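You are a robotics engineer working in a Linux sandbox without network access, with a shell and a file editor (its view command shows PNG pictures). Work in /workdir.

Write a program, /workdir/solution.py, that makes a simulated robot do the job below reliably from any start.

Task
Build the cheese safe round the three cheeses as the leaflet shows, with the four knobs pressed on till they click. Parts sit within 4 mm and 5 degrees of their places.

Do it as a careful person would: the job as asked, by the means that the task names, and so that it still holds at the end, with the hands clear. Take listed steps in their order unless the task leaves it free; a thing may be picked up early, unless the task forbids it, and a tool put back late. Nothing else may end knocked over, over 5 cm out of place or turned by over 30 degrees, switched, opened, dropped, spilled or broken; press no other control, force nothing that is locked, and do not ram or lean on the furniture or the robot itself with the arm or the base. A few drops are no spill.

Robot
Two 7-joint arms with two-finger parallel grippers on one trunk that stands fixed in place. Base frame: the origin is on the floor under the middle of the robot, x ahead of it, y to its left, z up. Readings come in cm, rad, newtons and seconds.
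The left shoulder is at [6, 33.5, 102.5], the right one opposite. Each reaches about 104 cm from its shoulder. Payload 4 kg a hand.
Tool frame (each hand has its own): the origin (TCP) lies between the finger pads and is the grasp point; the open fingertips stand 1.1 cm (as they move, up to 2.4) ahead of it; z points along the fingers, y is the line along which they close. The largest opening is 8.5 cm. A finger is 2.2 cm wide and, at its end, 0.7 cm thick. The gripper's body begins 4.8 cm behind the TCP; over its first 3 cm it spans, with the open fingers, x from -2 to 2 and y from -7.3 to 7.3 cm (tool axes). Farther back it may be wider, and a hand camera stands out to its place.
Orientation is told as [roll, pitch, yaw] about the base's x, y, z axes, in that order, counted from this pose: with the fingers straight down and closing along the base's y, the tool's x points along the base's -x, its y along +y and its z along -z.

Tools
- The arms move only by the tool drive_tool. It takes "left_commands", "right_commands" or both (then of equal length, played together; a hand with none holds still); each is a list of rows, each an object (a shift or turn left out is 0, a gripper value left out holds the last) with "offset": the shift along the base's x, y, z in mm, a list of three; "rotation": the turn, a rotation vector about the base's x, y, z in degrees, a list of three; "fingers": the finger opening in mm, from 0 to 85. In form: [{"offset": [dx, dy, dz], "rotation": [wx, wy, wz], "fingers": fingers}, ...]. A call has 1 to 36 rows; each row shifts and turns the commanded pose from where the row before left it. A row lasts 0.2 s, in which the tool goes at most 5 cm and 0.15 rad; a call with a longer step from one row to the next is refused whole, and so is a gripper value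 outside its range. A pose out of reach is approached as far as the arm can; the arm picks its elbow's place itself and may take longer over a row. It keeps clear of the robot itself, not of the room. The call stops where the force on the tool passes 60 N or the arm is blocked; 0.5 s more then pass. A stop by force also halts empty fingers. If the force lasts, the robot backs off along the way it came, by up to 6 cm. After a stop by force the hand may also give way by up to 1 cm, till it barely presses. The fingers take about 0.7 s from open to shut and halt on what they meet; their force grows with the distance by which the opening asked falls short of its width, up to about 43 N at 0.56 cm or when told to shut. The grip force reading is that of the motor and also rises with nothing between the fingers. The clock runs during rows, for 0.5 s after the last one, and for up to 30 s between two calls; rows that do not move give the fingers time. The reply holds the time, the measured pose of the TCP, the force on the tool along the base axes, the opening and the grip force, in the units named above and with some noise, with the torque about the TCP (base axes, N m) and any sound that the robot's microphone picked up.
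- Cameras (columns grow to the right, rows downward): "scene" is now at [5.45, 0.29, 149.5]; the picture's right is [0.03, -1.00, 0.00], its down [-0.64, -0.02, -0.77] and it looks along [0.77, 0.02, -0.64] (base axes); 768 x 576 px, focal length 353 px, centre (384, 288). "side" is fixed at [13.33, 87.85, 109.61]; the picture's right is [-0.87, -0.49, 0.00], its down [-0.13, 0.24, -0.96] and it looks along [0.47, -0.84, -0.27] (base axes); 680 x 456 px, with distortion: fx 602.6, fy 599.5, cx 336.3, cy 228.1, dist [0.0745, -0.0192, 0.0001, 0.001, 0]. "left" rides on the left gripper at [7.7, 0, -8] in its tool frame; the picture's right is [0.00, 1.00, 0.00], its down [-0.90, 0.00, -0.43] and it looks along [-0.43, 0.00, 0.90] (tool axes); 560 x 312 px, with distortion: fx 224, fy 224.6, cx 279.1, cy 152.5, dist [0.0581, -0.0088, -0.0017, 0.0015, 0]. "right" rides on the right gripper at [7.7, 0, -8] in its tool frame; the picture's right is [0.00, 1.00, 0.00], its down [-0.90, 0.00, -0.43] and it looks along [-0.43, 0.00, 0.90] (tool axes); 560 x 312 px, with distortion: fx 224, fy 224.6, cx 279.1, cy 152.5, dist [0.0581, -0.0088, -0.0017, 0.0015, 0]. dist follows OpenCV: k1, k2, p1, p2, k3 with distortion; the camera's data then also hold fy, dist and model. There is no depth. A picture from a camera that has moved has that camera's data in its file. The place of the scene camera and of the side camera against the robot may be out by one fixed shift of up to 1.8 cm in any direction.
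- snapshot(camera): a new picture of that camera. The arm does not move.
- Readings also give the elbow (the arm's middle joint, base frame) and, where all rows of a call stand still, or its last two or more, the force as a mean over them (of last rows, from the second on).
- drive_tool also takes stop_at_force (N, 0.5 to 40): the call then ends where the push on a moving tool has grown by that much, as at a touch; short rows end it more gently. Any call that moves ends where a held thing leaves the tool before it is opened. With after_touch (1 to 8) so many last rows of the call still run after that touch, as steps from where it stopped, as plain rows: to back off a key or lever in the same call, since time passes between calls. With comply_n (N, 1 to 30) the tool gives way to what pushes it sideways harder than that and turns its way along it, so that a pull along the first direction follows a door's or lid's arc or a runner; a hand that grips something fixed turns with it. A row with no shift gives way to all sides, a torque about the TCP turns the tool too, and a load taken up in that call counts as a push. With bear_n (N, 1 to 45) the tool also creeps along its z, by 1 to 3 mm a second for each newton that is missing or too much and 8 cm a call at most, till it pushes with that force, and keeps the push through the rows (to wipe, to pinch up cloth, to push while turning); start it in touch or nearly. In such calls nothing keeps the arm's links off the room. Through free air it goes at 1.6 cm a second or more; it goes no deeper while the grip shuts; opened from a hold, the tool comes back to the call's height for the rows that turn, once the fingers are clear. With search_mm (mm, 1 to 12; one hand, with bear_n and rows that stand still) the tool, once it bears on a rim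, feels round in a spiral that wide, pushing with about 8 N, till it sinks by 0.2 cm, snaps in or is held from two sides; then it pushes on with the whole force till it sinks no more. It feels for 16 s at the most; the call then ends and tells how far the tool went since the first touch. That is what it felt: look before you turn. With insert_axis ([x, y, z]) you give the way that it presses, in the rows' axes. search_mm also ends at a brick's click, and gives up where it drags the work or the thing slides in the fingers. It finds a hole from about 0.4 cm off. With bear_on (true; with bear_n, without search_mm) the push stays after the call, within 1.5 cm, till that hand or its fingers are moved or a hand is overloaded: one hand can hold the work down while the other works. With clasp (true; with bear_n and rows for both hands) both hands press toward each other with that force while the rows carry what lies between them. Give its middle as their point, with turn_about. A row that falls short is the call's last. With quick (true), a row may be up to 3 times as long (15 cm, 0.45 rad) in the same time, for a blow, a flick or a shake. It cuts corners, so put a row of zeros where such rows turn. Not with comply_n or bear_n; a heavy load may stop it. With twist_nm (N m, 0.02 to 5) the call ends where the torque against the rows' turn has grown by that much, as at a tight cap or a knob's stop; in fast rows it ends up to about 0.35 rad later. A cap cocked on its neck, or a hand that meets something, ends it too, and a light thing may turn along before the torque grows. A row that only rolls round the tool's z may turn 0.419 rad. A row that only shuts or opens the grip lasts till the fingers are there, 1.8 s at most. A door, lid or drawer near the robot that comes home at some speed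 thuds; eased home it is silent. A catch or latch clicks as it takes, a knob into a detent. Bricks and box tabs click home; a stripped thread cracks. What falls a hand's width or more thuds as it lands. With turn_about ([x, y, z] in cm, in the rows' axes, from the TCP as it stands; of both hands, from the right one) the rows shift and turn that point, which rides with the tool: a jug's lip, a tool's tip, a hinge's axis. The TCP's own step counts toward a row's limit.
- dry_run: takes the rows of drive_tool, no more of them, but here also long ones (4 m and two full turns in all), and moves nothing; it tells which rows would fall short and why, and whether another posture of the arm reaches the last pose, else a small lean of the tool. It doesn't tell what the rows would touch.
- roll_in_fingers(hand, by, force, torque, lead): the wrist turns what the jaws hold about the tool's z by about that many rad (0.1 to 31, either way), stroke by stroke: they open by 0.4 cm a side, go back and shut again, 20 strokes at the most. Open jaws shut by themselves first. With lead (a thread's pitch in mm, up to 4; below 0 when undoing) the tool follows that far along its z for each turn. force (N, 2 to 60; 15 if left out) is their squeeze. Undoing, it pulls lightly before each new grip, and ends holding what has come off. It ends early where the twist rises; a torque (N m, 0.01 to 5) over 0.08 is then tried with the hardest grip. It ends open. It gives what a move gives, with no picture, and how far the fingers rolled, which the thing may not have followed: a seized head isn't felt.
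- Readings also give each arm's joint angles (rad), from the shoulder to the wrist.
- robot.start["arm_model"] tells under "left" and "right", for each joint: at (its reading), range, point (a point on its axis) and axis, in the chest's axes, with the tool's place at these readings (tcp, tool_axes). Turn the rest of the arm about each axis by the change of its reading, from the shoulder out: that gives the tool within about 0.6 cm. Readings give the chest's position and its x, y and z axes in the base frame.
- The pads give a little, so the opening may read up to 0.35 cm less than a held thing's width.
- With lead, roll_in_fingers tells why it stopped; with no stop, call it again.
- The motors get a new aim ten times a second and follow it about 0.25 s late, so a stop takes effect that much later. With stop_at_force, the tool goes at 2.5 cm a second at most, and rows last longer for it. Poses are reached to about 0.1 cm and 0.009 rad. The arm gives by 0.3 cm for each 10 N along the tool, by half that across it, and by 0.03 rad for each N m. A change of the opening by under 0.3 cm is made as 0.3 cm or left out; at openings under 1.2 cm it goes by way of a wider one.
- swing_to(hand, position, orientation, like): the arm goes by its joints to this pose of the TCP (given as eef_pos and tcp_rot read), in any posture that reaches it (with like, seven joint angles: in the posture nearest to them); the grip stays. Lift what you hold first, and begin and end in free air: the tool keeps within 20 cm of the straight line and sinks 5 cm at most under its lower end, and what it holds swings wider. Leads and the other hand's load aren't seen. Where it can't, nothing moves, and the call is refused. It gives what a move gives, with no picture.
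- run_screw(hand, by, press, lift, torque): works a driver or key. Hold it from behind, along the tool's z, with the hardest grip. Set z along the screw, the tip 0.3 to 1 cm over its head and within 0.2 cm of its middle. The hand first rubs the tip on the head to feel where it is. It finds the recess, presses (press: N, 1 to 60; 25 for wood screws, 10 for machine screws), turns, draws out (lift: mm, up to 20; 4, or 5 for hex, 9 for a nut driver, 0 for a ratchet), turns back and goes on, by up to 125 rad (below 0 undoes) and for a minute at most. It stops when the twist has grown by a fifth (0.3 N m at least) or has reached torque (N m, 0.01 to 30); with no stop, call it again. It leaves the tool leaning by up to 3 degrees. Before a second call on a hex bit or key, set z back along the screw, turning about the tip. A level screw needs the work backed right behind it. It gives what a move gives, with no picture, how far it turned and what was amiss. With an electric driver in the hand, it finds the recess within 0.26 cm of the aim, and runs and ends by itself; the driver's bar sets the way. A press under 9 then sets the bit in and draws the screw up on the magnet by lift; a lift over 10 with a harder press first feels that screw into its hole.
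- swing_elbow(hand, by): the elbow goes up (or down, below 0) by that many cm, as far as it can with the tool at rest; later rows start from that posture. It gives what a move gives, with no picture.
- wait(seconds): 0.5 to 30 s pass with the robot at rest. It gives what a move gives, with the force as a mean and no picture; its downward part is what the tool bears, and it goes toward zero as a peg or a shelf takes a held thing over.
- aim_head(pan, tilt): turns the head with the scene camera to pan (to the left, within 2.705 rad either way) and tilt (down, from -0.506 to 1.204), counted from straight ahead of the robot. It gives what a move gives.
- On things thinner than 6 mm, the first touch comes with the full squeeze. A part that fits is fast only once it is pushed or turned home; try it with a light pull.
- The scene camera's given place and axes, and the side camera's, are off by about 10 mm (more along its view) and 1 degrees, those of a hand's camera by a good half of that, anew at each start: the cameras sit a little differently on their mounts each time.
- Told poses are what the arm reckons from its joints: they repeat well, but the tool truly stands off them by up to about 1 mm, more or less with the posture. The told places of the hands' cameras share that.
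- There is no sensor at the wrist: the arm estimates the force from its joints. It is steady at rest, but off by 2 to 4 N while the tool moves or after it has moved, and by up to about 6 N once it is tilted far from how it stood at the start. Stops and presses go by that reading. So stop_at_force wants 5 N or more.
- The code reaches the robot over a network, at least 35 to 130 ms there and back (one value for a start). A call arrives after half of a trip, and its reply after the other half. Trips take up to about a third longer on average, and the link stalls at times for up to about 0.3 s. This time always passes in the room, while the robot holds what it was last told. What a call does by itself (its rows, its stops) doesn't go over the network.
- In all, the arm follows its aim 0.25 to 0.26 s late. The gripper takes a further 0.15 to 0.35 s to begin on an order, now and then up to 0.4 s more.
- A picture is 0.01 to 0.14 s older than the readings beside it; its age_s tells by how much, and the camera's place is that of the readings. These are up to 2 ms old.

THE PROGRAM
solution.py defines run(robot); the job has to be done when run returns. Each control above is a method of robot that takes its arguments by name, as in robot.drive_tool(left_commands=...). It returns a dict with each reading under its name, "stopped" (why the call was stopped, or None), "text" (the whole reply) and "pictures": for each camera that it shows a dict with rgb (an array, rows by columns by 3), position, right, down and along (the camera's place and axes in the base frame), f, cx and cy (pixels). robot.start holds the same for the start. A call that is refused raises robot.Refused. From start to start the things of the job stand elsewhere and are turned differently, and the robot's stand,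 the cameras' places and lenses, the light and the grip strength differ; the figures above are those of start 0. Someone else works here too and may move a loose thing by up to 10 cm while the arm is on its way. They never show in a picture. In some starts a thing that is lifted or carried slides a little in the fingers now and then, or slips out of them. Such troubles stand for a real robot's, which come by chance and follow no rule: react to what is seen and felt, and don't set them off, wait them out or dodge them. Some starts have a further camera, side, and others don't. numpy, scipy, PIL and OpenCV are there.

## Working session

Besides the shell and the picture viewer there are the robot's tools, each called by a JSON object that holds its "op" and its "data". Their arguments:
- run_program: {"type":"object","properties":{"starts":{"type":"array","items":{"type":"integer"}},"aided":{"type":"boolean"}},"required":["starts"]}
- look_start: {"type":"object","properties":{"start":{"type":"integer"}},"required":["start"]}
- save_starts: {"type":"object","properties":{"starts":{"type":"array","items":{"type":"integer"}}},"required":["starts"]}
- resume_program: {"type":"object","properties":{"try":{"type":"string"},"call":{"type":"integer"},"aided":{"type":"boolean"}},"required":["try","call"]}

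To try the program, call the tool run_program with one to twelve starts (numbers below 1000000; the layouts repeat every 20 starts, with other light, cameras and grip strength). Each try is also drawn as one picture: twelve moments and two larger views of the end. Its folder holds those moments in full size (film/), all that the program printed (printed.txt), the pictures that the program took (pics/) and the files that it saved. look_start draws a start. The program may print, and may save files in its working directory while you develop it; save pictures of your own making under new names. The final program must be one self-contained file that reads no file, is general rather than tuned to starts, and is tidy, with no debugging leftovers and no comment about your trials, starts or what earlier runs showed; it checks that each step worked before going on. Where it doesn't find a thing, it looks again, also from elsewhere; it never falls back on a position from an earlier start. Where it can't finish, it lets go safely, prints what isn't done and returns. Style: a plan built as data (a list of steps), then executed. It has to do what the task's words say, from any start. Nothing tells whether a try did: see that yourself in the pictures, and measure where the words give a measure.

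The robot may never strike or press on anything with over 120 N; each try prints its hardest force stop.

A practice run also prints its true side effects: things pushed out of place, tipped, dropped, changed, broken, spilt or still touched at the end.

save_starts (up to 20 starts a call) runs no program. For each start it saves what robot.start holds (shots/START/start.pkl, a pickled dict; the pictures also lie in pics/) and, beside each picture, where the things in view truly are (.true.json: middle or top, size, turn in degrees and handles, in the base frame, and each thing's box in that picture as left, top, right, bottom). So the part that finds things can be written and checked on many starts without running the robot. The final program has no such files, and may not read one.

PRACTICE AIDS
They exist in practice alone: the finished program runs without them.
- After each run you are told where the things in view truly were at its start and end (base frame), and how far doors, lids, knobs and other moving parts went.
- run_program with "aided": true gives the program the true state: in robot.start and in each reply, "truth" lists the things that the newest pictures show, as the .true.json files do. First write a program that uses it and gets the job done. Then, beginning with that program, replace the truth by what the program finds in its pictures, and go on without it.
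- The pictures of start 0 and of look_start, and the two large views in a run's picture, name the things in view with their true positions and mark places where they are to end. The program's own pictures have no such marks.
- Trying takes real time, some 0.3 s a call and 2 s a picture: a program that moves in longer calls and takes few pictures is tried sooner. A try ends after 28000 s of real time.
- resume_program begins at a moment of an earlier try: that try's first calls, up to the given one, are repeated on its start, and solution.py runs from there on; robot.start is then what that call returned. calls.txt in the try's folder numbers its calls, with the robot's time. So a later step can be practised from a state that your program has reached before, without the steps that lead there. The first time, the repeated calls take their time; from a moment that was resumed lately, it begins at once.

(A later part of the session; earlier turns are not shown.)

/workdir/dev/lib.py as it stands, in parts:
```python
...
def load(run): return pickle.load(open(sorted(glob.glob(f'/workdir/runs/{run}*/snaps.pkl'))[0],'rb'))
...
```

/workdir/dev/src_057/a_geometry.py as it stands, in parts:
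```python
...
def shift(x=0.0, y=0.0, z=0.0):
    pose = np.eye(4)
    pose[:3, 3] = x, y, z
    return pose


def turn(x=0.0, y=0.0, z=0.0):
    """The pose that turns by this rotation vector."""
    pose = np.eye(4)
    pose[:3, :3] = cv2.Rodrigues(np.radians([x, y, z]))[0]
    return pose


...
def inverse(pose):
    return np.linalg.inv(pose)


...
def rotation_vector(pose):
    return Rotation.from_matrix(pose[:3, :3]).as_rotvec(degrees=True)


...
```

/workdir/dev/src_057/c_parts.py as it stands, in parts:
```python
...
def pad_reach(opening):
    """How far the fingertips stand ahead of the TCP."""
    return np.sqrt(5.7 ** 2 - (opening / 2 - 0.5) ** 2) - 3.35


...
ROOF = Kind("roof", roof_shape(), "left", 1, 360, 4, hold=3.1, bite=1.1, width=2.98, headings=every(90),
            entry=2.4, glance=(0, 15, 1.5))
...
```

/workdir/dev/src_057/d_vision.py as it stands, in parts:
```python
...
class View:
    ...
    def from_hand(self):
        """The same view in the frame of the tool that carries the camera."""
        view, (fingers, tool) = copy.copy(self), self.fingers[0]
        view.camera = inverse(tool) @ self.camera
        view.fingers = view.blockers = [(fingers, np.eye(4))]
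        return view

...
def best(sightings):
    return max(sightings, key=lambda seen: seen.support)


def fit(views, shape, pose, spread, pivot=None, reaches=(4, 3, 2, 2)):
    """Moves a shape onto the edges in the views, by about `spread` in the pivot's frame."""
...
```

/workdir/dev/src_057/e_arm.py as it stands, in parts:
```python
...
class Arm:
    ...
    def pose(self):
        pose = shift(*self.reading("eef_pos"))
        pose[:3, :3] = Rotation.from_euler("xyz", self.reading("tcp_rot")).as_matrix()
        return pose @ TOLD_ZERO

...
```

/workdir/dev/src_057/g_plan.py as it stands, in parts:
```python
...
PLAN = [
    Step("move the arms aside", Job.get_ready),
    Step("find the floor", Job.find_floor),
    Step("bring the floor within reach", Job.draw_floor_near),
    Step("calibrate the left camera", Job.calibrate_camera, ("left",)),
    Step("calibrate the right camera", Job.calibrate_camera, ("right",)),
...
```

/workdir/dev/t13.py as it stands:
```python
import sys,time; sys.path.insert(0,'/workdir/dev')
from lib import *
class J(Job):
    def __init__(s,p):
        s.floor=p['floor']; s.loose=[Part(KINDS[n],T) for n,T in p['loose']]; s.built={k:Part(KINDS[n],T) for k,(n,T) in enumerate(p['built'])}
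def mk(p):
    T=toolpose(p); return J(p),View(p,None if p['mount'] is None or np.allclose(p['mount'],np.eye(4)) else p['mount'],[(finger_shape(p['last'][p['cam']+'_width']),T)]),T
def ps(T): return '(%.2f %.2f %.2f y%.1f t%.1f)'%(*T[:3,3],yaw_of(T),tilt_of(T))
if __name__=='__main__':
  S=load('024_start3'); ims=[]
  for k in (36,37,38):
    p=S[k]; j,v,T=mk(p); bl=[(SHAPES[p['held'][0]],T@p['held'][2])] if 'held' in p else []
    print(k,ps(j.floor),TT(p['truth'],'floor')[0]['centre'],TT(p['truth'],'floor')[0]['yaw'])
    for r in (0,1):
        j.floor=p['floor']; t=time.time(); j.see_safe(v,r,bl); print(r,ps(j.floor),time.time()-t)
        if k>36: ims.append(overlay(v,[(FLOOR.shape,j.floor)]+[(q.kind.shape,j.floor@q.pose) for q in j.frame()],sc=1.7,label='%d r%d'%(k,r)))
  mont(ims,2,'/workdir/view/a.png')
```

View /workdir/view/a.png

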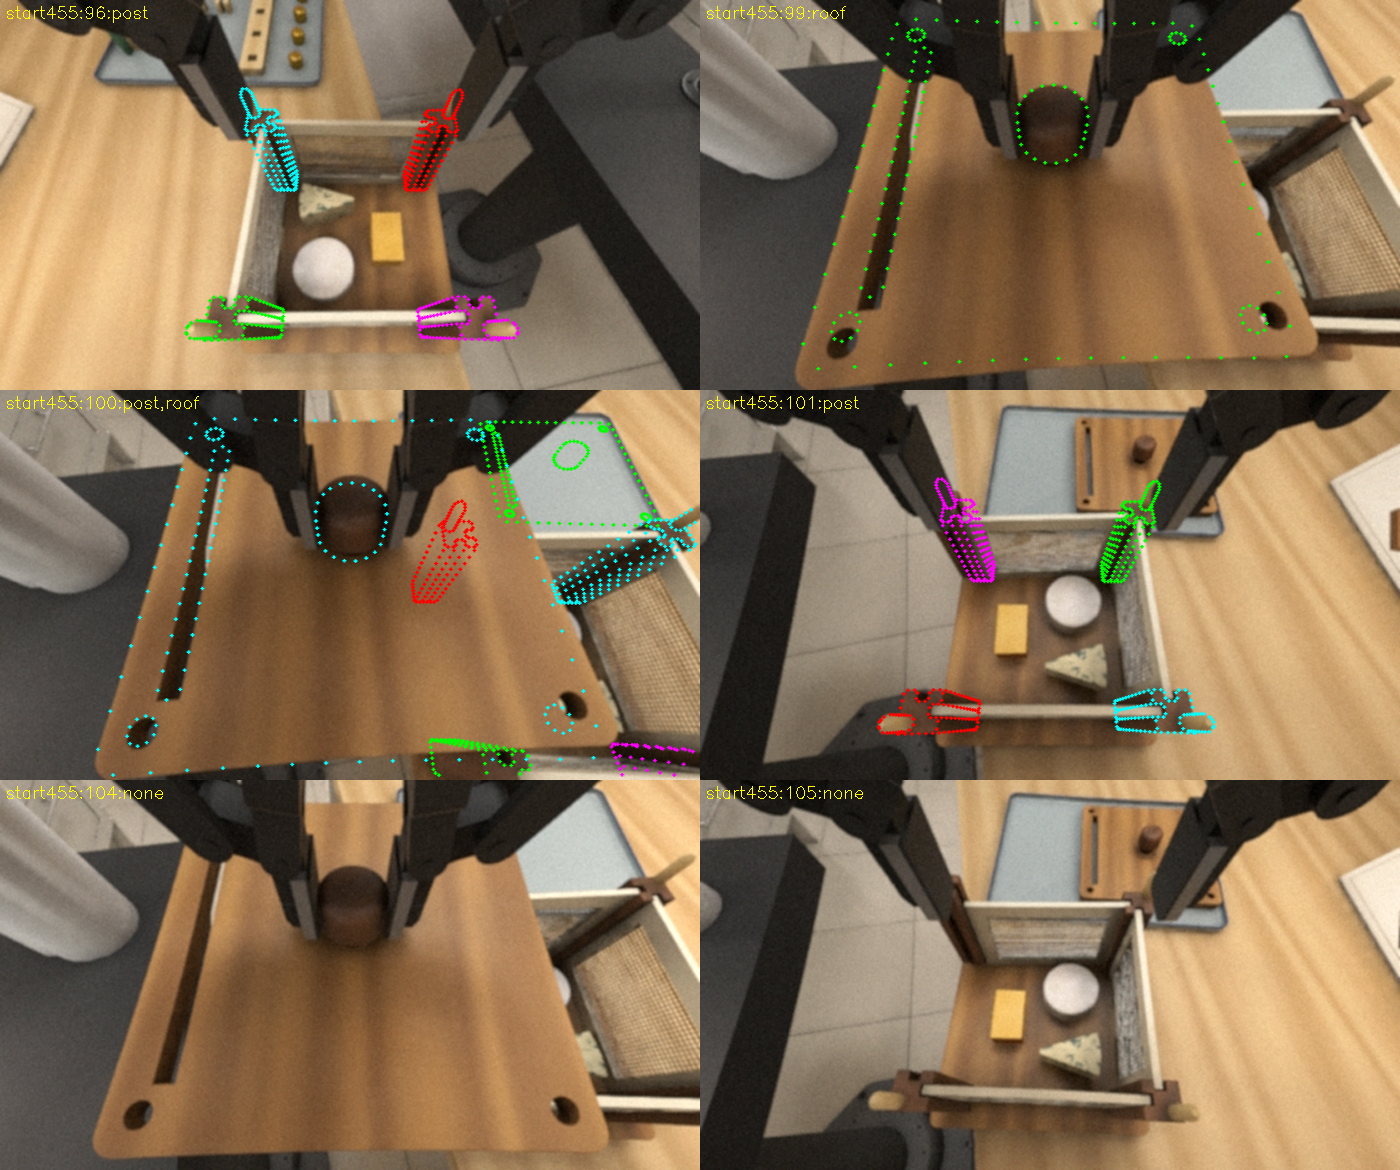

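```bash
cd /workdir/dev
for f in ../runs/04[4-9]*/log.txt ../runs/05*/log.txt; do sed -n '/== put on the roof/,/== slide in the door/p' $f | grep -m1 " held " | tr -d '[]|' | awk -v f=$(basename $(dirname $f)) '{print f,$3,$4,$5,$6,$7,$8,$9,$10}'; done | sort -k9 -n | awk 'NR<=8{print} {n++; if($7>0.5||$7<-0.5)k++} END{print n,k}'
for f in ../runs/04[4-9]*/log.txt ../runs/05*/log.txt; do sed -n '/== put on the roof/,/== slide in the door/p' $f | grep " safe " | head -2 | tr -d '()y' | awk '{x[NR]=$4;y[NR]=$5;a[NR]=$7;s[NR]=$9} END{if(NR==2) printf "%.2f/%.1f/%.2f\n", sqrt((x[1]-x[2])^2+(y[1]-y[2])^2), a[2]-a[1], s[2]}'; done | sort -n | tail -14 | tr '\n' ' '
cat > r1.py <<'E'
from t13 import *
S=load('057_start455')
for k in (99,100,104):
    p=S[k]; j,v,T=mk(p); v=v.from_hand(); taken=p['grasp'][0]; pads=shift(z=pad_reach(ROOF.width)-ROOF.bite)
    for spread in ([.2,.04,.12,.3,1,.3],[.2,.04,.12,.3,1,1.5],[.2,.1,.12,3,3,2]):
        s=best(fit([v],ROOF.shape,taken@turn(z=a),spread,pads) for a in(0,2.5,-2.5,5,-5)); d=inverse(pads)@s.pose@inverse(taken)@pads
        print(k,spread,d[:3,3].round(2),rotation_vector(d).round(1),round(s.support,2))
E
python3 r1.py
```

```text
046_start69 0.24 -0.02 0.07 -0.7 -0.2 0.2 0.42 0.42
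057_start455 -0.27 -0.07 0.23 -0.8 -2.6 -0.7 0.35 0.45
048_start105 0.00 0.11 -0.03 -0.5 -0.2 0.4 0.76 0.76
050_start156 0.05 0.15 -0.02 0.0 -0.3 0.2 0.79 0.79
049_start123 0.03 -0.04 -0.01 -0.3 0.1 0.0 0.82 0.82
049_start124 -0.14 0.10 -0.01 -0.3 -0.0 -0.1 0.82 0.82
044_start59 0.02 -0.06 0.02 0.1 -0.2 -0.2 0.83 0.83
049_start120 0.02 0.07 -0.01 0.2 0.2 -0.1 0.83 0.83
52 2
0.09/0.8/0.89 0.10/0.1/0.82 0.11/-0.7/0.94 0.11/0.0/0.81 0.12/-0.1/0.82 0.14/0.1/0.70 0.16/0.8/0.77 0.18/1.0/0.78 0.20/-0.2/0.78 0.24/-1.1/0.86 0.25/-0.3/0.88 0.25/1.6/0.91 0.31/1.3/0.74 0.37/-1.8/0.75 99 [0.2, 0.04, 0.12, 0.3, 1, 0.3] [-0.16 -0.08  0.11] [-0.4  0.6 -3.1] 0.82
99 [0.2, 0.04, 0.12, 0.3, 1, 1.5] [-0.16 -0.08  0.12] [-0.4  0.6 -3.1] 0.83
99 [0.2, 0.1, 0.12, 3, 3, 2] [-0.16 -0.1   0.12] [-0.5  0.6 -3.1] 0.83
100 [0.2, 0.04, 0.12, 0.3, 1, 0.3] [-0.04 -0.1   0.04] [ 0.2 -0.4 -2.2] 0.6
100 [0.2, 0.04, 0.12, 0.3, 1, 1.5] [-0.19 -0.08  0.13] [-0.3  0.6 -3.1] 0.81
100 [0.2, 0.1, 0.12, 3, 3, 2] [-0.19 -0.09  0.13] [-0.4  0.6 -3.1] 0.8
104 [0.2, 0.04, 0.12, 0.3, 1, 0.3] [ 0.07 -0.05  0.02] [ 0.  -2.  -0.2] 0.82
104 [0.2, 0.04, 0.12, 0.3, 1, 1.5] [ 0.07 -0.05  0.01] [ 0.  -2.  -0.2] 0.82
104 [0.2, 0.1, 0.12, 3, 3, 2] [ 0.07 -0.06  0.02] [ 0.  -2.  -0.2] 0.82
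```

```bash
cd /workdir; ls dev dev/src; wc -l dev/src/*.py
```

```text
dev:
base.py
base2.py
base3.py
bench.py
build.py
cam.py
cases25.py
casts.pkl
dims.py
e1.py
e15.py
e2.py
e3.py
e4.py
e5.py
e6.py
e7.py
e8.py
e9.py
ed.py
hooks.py
leaf.py
leaf2.py
leaf3.py
leaf6.py
lg.sh
lib.py
mont.py
mount31.pkl
ov.py
r1.py
reach.py
scenes.pkl
show.py
src
src_030
src_037
src_042
src_044
src_049
src_050
src_051
src_057
sum.py
t1.py
t10.py
t11.py
t12.py
t13.py
t14.py
t15.py
t16.py
t17.py
t2.py
t20.py
t21.py
t22.py
t23.py
t24.py
t25.py
t26.py
t27.py
t3.py
t30.py
t31.py
t32.py
t33.py
t34.py
t35.py
t36.py
t37.py
t38.py
t39.py
t4.py
t40.py
t41.py
t42.py
t43.py
t44.py
t45.py
t46.py
t47.py
t48.py
t5.py
t6.py
t7.py
t8.py
t9.py
tr.py
truth.py
w1.py
w2.py
w3.py
w4.py
w5.py
w6.py
x.py
x_door.py
x_hem.py
x_miss.py
x_miss2.py
x_one.py
x_par.py
x_tip.py
x_v.py

dev/src:
a_geometry.py
b_shapes.py
c_parts.py
d_vision.py
e_arm.py
f_job.py
g_plan.py
   88 dev/src/a_geometry.py
  141 dev/src/b_shapes.py
  241 dev/src/c_parts.py
  321 dev/src/d_vision.py
  271 dev/src/e_arm.py
  824 dev/src/f_job.py
   87 dev/src/g_plan.py
 1973 total
```

```bash
cd /workdir/dev; cat src/a_geometry.py src/b_shapes.py src/c_parts.py
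```

```text
"""Builds the cheese safe round the three cheeses, as its leaflet shows.

Lengths are in cm and angles in degrees. A pose is a 4 x 4 matrix in the base frame.
"""
import copy
import itertools
from collections.abc import Callable
from dataclasses import dataclass, replace
from functools import cache

import cv2
import numpy as np
from scipy.spatial import ConvexHull
from scipy.spatial.transform import Rotation


# ---------------------------------------------------------------- poses

def shift(x=0.0, y=0.0, z=0.0):
    pose = np.eye(4)
    pose[:3, 3] = x, y, z
    return pose


def turn(x=0.0, y=0.0, z=0.0):
    """The pose that turns by this rotation vector."""
    pose = np.eye(4)
    pose[:3, :3] = cv2.Rodrigues(np.radians([x, y, z]))[0]
    return pose


def nudge(six):
    return shift(*six[:3]) @ turn(*six[3:])


def inverse(pose):
    return np.linalg.inv(pose)


def apply(pose, points):
    return np.asarray(points, float) @ pose[:3, :3].T + pose[:3, 3]


def rotation_vector(pose):
    return Rotation.from_matrix(pose[:3, :3]).as_rotvec(degrees=True)


def yaw_of(pose):
    """The direction of a pose's x, read from its y so that a lean about y leaves it alone."""
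    return np.degrees(np.arctan2(-pose[0, 1], pose[1, 1]))


def at_level(pose, z):
    return shift(z=z - pose[2, 3]) @ pose


def wrap(angle, period=360):
    return (angle + period / 2) % period - period / 2


def apart(a, b):
    """The level distance between two poses."""
    return np.linalg.norm(a[:2, 3] - b[:2, 3])


def unit(vectors):
    return vectors / (np.linalg.norm(vectors, axis=-1, keepdims=True) + 1e-9)


def solve(residuals, spread, start=None, rounds=4):
    """Robust least squares, each unknown held to zero by its prior spread.

    The residuals are in units of their own error.
    """
    spread = np.asarray(spread, float)
    free = np.flatnonzero(spread)
    x = np.zeros(len(spread)) if start is None else start.copy()
    now = residuals(x)
    slopes = np.stack([(residuals(x + np.eye(len(x))[k] * 0.01) - now) / 0.01 for k in free], 1)
    prior = np.diag(spread[free] ** -2.0)
    for k in range(rounds):
        scale = max(1.0, 1.5 * np.median(abs(now))) if k == 0 else 1.0
        weighted = slopes.T / (1 + (now / scale) ** 2)
        normal = weighted @ slopes + prior
        x[free] -= np.linalg.solve(normal, weighted @ now + prior @ x[free])
        now = residuals(x)
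    return x


# ---------------------------------------------------------------- what the parts look like

def oblong(x, y, centre=(0, 0)):
    return np.array([(x, y), (-x, y), (-x, -y), (x, -y)]) / 2 + centre


def circle(radius, centre=(0, 0), count=24):
    angles = np.linspace(0, 2 * np.pi, count, endpoint=False)
    return radius * np.c_[np.cos(angles), np.sin(angles)] + centre


def rounded(side, radius):
    arcs = circle(radius, count=16)
    return np.array([corner + arcs[(4 * k + n) % 16]
                     for k, corner in enumerate(oblong(side - 2 * radius, side - 2 * radius))
                     for n in range(5)])


def at_height(outline, z):
    return np.c_[outline, np.full(len(outline), z)]


def along(path, step):
    """Evenly spaced points on a path, off its corners, and the path's direction at each."""
    legs = np.diff(path, axis=0)
    ends = np.r_[0, np.cumsum(np.linalg.norm(legs, axis=1))]
    count = max(1, round(ends[-1] / step))
    places = (np.arange(count) + 0.5) * ends[-1] / count
    leg = np.searchsorted(ends, places) - 1
    return path[leg] + unit(legs[leg]) * (places - ends[leg])[:, None], unit(legs[leg])


class Shape:
    """Convex bodies that hide what lies behind them, with the edges and colours that they show."""

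    def __init__(self, step=0.5):
        self.step, self.height = step, 0.0
        self.faces, self.clouds, self.lines, self.patches, self.telltales = [], [], [], [], []

    def body(self, corners):
        self.height = max(self.height, corners[:, 2].max())
        self.faces.append(np.unique(ConvexHull(corners).equations.round(5), axis=0))
        return self

    def block(self, outline, bottom, top):
        return self.body(np.r_[at_height(outline, bottom), at_height(outline, top)])

    def line(self, a, b, step=None):
        self.lines.append(along(np.array([a, b], float), step or self.step))
        return self

    def polygon(self, corners, step=None):
        for a, b in zip(corners, np.roll(corners, -1, 0)):
            self.line(a, b, step)
        return self

    def curve(self, path, step=None):
        self.lines.append(along(np.r_[path, path[:1]], step or self.step))
        return self

    def uprights(self, outline, bottom, top, step=None):
        for x, y in outline:
            self.line((x, y, bottom), (x, y, top), step)
        return self

    def prism(self, outline, bottom, top):
        self.block(outline, bottom, top).uprights(outline, bottom, top)
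        return self.polygon(at_height(outline, top)).polygon(at_height(outline, bottom))

    def turned(self, profile, centre=(0, 0), step=None):
        """A round body from its (radius, height) rings; its edge is its outline as seen."""
        rings = lambda count: np.concatenate([at_height(circle(r, centre, count), z) for r, z in profile])
        self.clouds.append((rings(36), step or self.step))
        return self.body(rings(12))

    def patch(self, colour, points, present=True):
        """Points where a colour shows, or where it must have ended."""
        self.patches.append((colour, np.asarray(points, float), present))
        return self

    def telltale(self, colour, points):
        """A patch that may be hidden, but where it isn't, tells a true pose from one that looks much like it."""
        self.telltales.append((colour, np.asarray(points, float)))
        return self

    def moved(self, pose):
        """The same shape in another attitude."""
        shape = Shape(self.step)
        shape.faces = [faces @ inverse(pose) for faces in self.faces]
        shape.clouds = [(apply(pose, cloud), step) for cloud, step in self.clouds]
        shape.lines = [(apply(pose, points), directions @ pose[:3, :3].T) for points, directions in self.lines]
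        shape.patches = [(colour, apply(pose, points), present) for colour, points, present in self.patches]
        shape.height = max(cloud[:, 2].max() for cloud, _ in shape.clouds)
        return shape

    def edges(self, eye):
        """Points on the edges, and their directions, for an eye in the shape's own frame."""
        lines = list(self.lines)
        for cloud, step in self.clouds:
            ahead = unit(cloud.mean(0) - eye)
            sideways = np.linalg.svd(ahead[None])[2][1:]
            flat = (cloud - eye) @ sideways.T / ((cloud - eye) @ ahead)[:, None]
            ring = cv2.convexHull(flat.astype(np.float32), returnPoints=False)[:, 0]
            lines.append(along(cloud[np.r_[ring, ring[0]]], step))
        return tuple(np.concatenate(column) for column in zip(*lines))

    def hides(self, eye, points, margin):
        """Which points the bodies, grown by the margin, hide from the eye."""
        hidden = np.zeros(len(points), bool)
        for faces in self.faces:
            height = faces[:, :3] @ eye + faces[:, 3] - margin
            rate = (points - eye) @ faces[:, :3].T
            crossing = -height / np.where(abs(rate) < 1e-9, 1e-9, rate)
            enters = np.where(rate < 0, crossing, 0).max(1)
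            leaves = np.where(rate >= 0, crossing, 1).min(1)
            hidden |= enters < np.minimum(leaves, 1)
        return hidden

    def holds(self, points, margin):
        """Whether any of the points lies within the margin of a body."""
        return any(((points @ faces[:, :3].T + faces[:, 3]).max(1) < margin).any() for faces in self.faces)


class Assembly:
    """Shapes fixed to each other. The last flat one among them lends its colours to a search."""

    def __init__(self, members):
        self.members = members
        shape, pose = max(members, key=lambda member: ("oak" in (p[0] for p in member[0].patches), member[1][2, 3]))
        self.patches = [(colour, apply(pose, points), present) for colour, points, present in shape.patches]

    def edges(self, eye):
        found = [(shape.edges(apply(inverse(pose), eye)), pose) for shape, pose in self.members]
        return (np.concatenate([apply(pose, points) for (points, _), pose in found]),
                np.concatenate([directions @ pose[:3, :3].T for (_, directions), pose in found]))

    def hides(self, eye, points, margin):
        return np.any([shape.hides(apply(inverse(pose), eye), apply(inverse(pose), points), margin)
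                       for shape, pose in self.members], 0)


# A part's frame has its origin under its middle and z up. In the safe, x points to the back
# and y to the left, as the robot sees it.

TABLE = 74.0
TRAY = TABLE + 0.4
FLOOR_HEIGHT = 2.6
SOCKETS = oblong(14.4, 14.4)
TENON, POST_TOP, PIN_TIP = 1.7, 11.7, 14.1
PIN = (0.6, 0.6)
ROOF_HOLES = oblong(15.6, 15.6)
ROOF_THICKNESS = 1.2


def floor_shape():
    outline = rounded(19.0, 0.9)
    shape = Shape(1.5).block(outline, 0, FLOOR_HEIGHT).curve(at_height(outline, FLOOR_HEIGHT))
    for centre in SOCKETS:
        shape.polygon(at_height(oblong(1.26, 1.26, centre), FLOOR_HEIGHT), 0.35)
    shape.patch("dark", at_height(SOCKETS, FLOOR_HEIGHT))
    return shape.patch("oak", at_height(np.r_[circle(7.5, count=4), circle(3.5, count=4)], FLOOR_HEIGHT))


def post_shape():
    """The pin stands toward +x and +y, the grooves face -x and -y."""
    h, g, d = 1.1, 0.34, 0.5
    outline = np.array([(h, h), (-h, h), (-h, g), (-d, g), (-d, -g), (-h, -g), (-h, -h),
                        (-g, -h), (-g, -d), (g, -d), (g, -h), (h, -h)])
    body = oblong(2 * h, 2 * h)
    shape = Shape(0.4).block(body, TENON, POST_TOP).polygon(at_height(outline, POST_TOP))
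    shape.uprights([c for c in outline if abs(c).max() == h], TENON, POST_TOP, 0.9)
    shape.polygon(at_height(body, TENON))
    shape.turned([(0.4, POST_TOP), (0.4, PIN_TIP - 0.4), (0.22, PIN_TIP)], PIN, 0.3)
    shape.patch("walnut", at_height([(0.75, -0.75), (-0.75, 0.75), (-0.75, -0.75), (-0.1, -0.1)], POST_TOP))
    return shape.patch("beech", [(*PIN, PIN_TIP - 0.9)])


def pane_shape(height, colour, depth):
    outline = oblong(0.48, 13.24)
    shape = Shape(0.8).block(outline, 0, height).uprights(outline, height - 6, height)
    shape.polygon(at_height(outline, height))
    for y in (-6.62, 6.62):
        shape.line((-0.2, y, height), (0.2, y, height), 0.08)
    for y in (-6.2, -5.8, 5.8, 6.2):
        shape.telltale(colour, [(0, y, height)])
    shape.patch(colour, [(0, y, height - depth) for y in (-6, -3, 0, 3, 6)])
    return shape.patch(colour, [(0, y, height) for y in (-7.6, 7.6)], present=False)


def face_shape(height):
    """A pane as it shows from the side, with its window of gauze."""
    shape = Shape(0.6).prism(oblong(0.48, 13.24), 0, height)
    for x in (-0.24, 0.24):
        shape.polygon(np.c_[np.full(4, x), oblong(10.44, 7.0, (0, 4.9))])
    return shape


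def dome(radius, height, fillet):
    return [(radius - fillet * (1 - np.cos(a)), height - fillet * (1 - np.sin(a)))
            for a in np.linspace(0, np.pi / 2, 5)]


def knob_shape():
    shape = Shape(0.22).turned([(0.92, 0), (1.03, 0.2)] + dome(1.03, 1.95, 0.52))
    shape.curve(at_height(circle(0.47), 0))
    return shape.patch("brass", at_height(circle(0.5, count=5), 1.0))


def roof_shape():
    outline = rounded(18.2, 0.8)
    shape = Shape(1.2).block(outline, 0, ROOF_THICKNESS).curve(at_height(outline, ROOF_THICKNESS))
    for centre in ROOF_HOLES:
        shape.curve(at_height(circle(0.48, centre), ROOF_THICKNESS), 0.3)
    shape.polygon(at_height(oblong(0.83, 13.6, (-7.2, 0)), ROOF_THICKNESS), 0.7)
    shape.turned([(1.2, 2.1), (1.49, 2.4)] + dome(1.49, 4.2, 0.45), step=0.5)
    shape.patch("oak", at_height(oblong(9, 11), ROOF_THICKNESS))
    return shape.patch("walnut", [(0, 0, 3)])


def camembert_shape():
    shape = Shape(0.4).turned([(2.62, 0), (2.69, 0.1)] + dome(2.69, 2.57, 0.2))
    shape.patch("white", at_height(circle(1.7, count=6), 2.5))
    return shape.patch("white", at_height(circle(3.8, count=8), 2.5), present=False)


def wedge_shape():
    """The tip points to -x."""
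    outline = np.array([(-2.59, 0.21), (-2.59, -0.21)] +
                       [(2.59 - 0.23 * s * s, 1.78 * s) for s in np.linspace(-1, 1, 5)])
    shape = Shape(0.35).block(outline, 0, 3.2).uprights(outline[[0, 1, 2, -1]], 0, 3.2, 0.6)
    shape.polygon(at_height(outline, 3.2)).polygon(at_height(outline, 0), 0.6)
    shape.patch("cream", [(-1.3, 0, 3.2), (-0.3, 0, 3.2), (0.7, 0, 3.2), (1.7, 0.7, 3.2), (1.7, -0.7, 3.2)])
    return shape.patch("cream", at_height(circle(3.8, count=8), 3.2), present=False)


def gouda_shape():
    """The waxed end points to +x."""
    outline = oblong(4.6, 2.8)
    shape = Shape(0.35).block(outline, 0, 2.6).uprights(outline, 0, 2.6, 0.6)
    shape.polygon(at_height(outline, 2.6)).polygon(at_height(outline, 0), 0.6)
    return shape.patch("yellow", at_height(oblong(3, 1.4), 2.6))


def rack_shape():
    """The rack for the posts, the cleats for the panes behind it, and the rim of the tray round both."""
    outline, top = oblong(3.2, 20), 1.35
    shape = Shape(0.8).block(outline, 0, top).polygon(at_height(outline, top))
    for y in (-7.8, -2.6, 2.6, 7.8):
        shape.polygon(at_height(oblong(1.33, 1.33, (0, y)), top), 0.4)
    for centre in itertools.product((6.1, 10.1, 14.1, 18.1), (-4.2, 4.2)):
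        shape.block(oblong(2.0, 1.7, centre), 0, 1.8)
    for x, y in ((-9.7, -11.8), (21.1, 11.8)):
        shape.block(oblong(0.6, 24, (x, 0)), 0, 0.8).block(oblong(31, 0.6, (5.7, y)), 0, 0.8)
    return shape.patch("beech", [(0, y, top) for y in (-5.2, 0, 5.2)])


def pad_reach(opening):
    """How far the fingertips stand ahead of the TCP."""
    return np.sqrt(5.7 ** 2 - (opening / 2 - 0.5) ** 2) - 3.35


def finger_shape(opening):
    """The fingers and their links in the tool's frame, as far as the hand's camera sees them."""
    shape, tip, inner = Shape(), pad_reach(opening), opening / 2
    for side in (1, -1):
        shape.block(oblong(2.2, 1.4, (0, side * (inner + 0.85))), tip - 3.8, tip)
        shape.block(oblong(3.9, 4.6, (0, side * (inner + 2.3))), -9, tip - 3.6)
    return shape


@cache
def hand_points(opening):
    """Points all over the hand, in the tool's frame."""
    tip, inner = pad_reach(opening), opening / 2
    knuckle = np.array([inner + 2.55, tip - 5.1])
    links = [((inner + 0.35, tip - 0.3), (inner + 0.7, tip - 0.9), 0.35, 1.1),
             ((inner + 0.7, tip - 0.9), (inner + 0.7, tip - 3.7), 0.7, 1.1),
             ((inner + 0.8, tip - 3.9), knuckle, 0.6, 1.4),
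             (knuckle, (5.5 + 0.08 * opening, -6.4 - 0.27 * opening), 0.6, 1.4),
             ((inner + 0.75, tip - 4.45), (1.3, -7.7), 0.6, 2.0)]
    half = [(x, y, z) for a, b, radius, depth in links for centre in np.linspace(a, b, 6)
            for y, z in circle(radius, centre, 8) for x in np.linspace(-depth, depth, int(depth / 0.3) + 2)]
    for box in (((-5.5, 0, -12), (4, 4.5, -8)), ((6.3, 0, -11.7), (10, 1.3, -8)), ((3, 0, -17), (8, 4.8, -13))):
        half += itertools.product(*(np.linspace(a, b, int((b - a) / 0.9) + 2) for a, b in zip(*box)))
    wrist = [at_height(circle(4.7), z) for z in np.arange(-13, -32, -1.5)]
    return np.concatenate([half, np.array(half) * (1, -1, 1), *wrist])


LEANS = (0, 5, 10, 15, 20, 25, 30)
SEEN = 0.42     # the least support that counts as a sighting


@dataclass(frozen=True)
class Kind:
    """A kind of part, and how it is handled."""
    name: str
    shape: Shape
    hand: str
    count: int
    period: float           # the turn after which it looks the same from above; 0 if it is round
    yaw_step: float         # of the search
    evidence: float = SEEN  # the support that it takes where it stands; a plain shape needs more
    hold: float = 0.0       # the height at which the pads take it
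    bite: float = 0.0       # how far the fingertips reach below that
    width: float = 0.0      # between the pads
    headings: tuple = ()    # where on it the hand's camera may stand
    leans: tuple = LEANS    # how far the hand may raise its camera's side
    pitches: tuple = (0,)   # how far it may lean sideways to reach a thin part
    face: Shape = None      # of a pane, which the camera of the hand that holds it sees edge on only
    ways: tuple = (0,)      # the turns in which it may be seated
    play: float = 1.8       # how much wider the fingers open round it
    soft: float = 0.0       # if a firm grip would dent it: the force that carries it, in newtons
    stands: float = 0.0     # how far it rises till it is free of what it stands in
    entry: float = 0.0      # the height over its seat at which it meets the safe
    glance: tuple = (0, 0, 7)   # from there: toward the camera, sideways and up, for the last look
    wobble: float = 0.0     # how far it may lean where it stands
    fallen: bool = False    # whether this is how it lies after a fall

    @property
    def doubt(self):
        """How far off a first guess at a standing part may be."""
        return np.array([0.5, 0.5, 0.1, self.wobble, self.wobble, 4 * (self.period > 0)])

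    @property
    def reach_over(self):
        """How far the fingertips reach below its top."""
        return self.shape.height - self.hold + self.bite

    def handle(self, pose):
        """The upright frame at the point where the pads take a part that has this pose."""
        return shift(*apply(pose, (0, 0, self.hold))) @ turn(z=yaw_of(pose))

    def sits(self, place, seen):
        """Whether it is seen on its seat. Only a cheese can stand a little off; the rest fit or don't."""
        off = inverse(self.handle(place)) @ self.handle(seen)
        aside = abs(off[0, 3]) if self.face else np.linalg.norm(off[:2, 3])
        return aside < (0.22 if self.soft else 0.6) and abs(off[2, 3]) < 0.45 and abs(yaw_of(off)) < 3

    def around(self, guess):
        """Poses to fit from. A pane's long edges fit nearly as well anywhere along it."""
        ways = itertools.product((0, 0.3, -0.3, 0.6, -0.6), range(-5, 6)) if self.face else [(0, 0)]
        return [guess @ shift(*way) for way in ways]

    def attitudes(self, about=0.0):
        yaws = np.arange(-self.period / 2, self.period / 2, self.yaw_step)
        return [turn(z=about + yaw) for yaw in yaws] or [np.eye(4)]

    def grip(self, heading, lean):
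        """The tool in the part's frame. A leaning hand takes it higher, to keep its tips off the ground."""
        height = self.hold + min(np.sin(np.radians(abs(lean))), self.bite - 0.2)
        return hand_pose((0, 0, height), heading, lean) @ shift(z=self.bite - pad_reach(self.width))


def every(step):
    return tuple(range(0, 360, step))


FLOOR = Kind("floor", floor_shape(), "right", 1, 90, 4)
POST = Kind("post", post_shape(), "right", 4, 360, 15, hold=10.0, bite=1.5, width=2.2, headings=every(90),
            stands=2.2, entry=TENON, glance=(-1.5, 0, 2.5), wobble=2)
PANEL = Kind("panel", pane_shape(9.8, "ivory", 0.05), "right", 3, 180, 3, evidence=0.6, hold=9.2, bite=0.7, width=0.48,
             headings=(90, 270), pitches=(0, 3, -3, 6, -6, 9, -9), face=face_shape(9.8),
             ways=(0, 180), play=1.2, stands=2.5, entry=10.0, glance=(0, 3.5, 3), wobble=2)
DOOR = replace(PANEL, name="door", shape=pane_shape(13.4, "green", 0.8), face=face_shape(13.4), count=1, hold=12.7,
               bite=0.8, ways=(0,), play=1.8, entry=11.2, glance=(0, 3.5, 2), wobble=4)
KNOB = Kind("knob", knob_shape(), "right", 4, 0, 360, hold=1.1, bite=0.7, width=2.04, headings=every(45),
            ways=every(30), entry=1.2, glance=(-2.5, 0, 1.5))
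ROOF = Kind("roof", roof_shape(), "left", 1, 360, 4, hold=3.1, bite=1.1, width=2.98, headings=every(90),
            entry=2.4, glance=(0, 15, 1.5))
CAMEMBERT = Kind("camembert", camembert_shape(), "left", 1, 0, 360, hold=1.7, bite=0.8, width=5.3,
                 headings=every(45), ways=every(30), soft=1.6)
WEDGE = Kind("wedge", wedge_shape(), "left", 1, 360, 10, hold=1.9, bite=1.0, width=5.2, headings=(90, 270),
             soft=1.2)
GOUDA = Kind("gouda", gouda_shape(), "left", 1, 180, 10, hold=1.7, bite=0.8, width=2.8, headings=(0, 180),
             soft=1.2)
UPTURNED_KNOB = replace(KNOB, shape=KNOB.shape.moved(shift(z=1.95) @ turn(y=180)), hold=1.05, leans=(-30, 0, 42),
                        wobble=8, fallen=True)
LYING_KNOB = replace(UPTURNED_KNOB, shape=KNOB.shape.moved(shift(-0.97, 0, 1.03) @ turn(y=90)), period=360, yaw_step=15,
                     headings=every(90), wobble=0)
RACK = rack_shape()
PARTS = (POST, KNOB, DOOR, PANEL, ROOF, GOUDA, CAMEMBERT, WEDGE)
```

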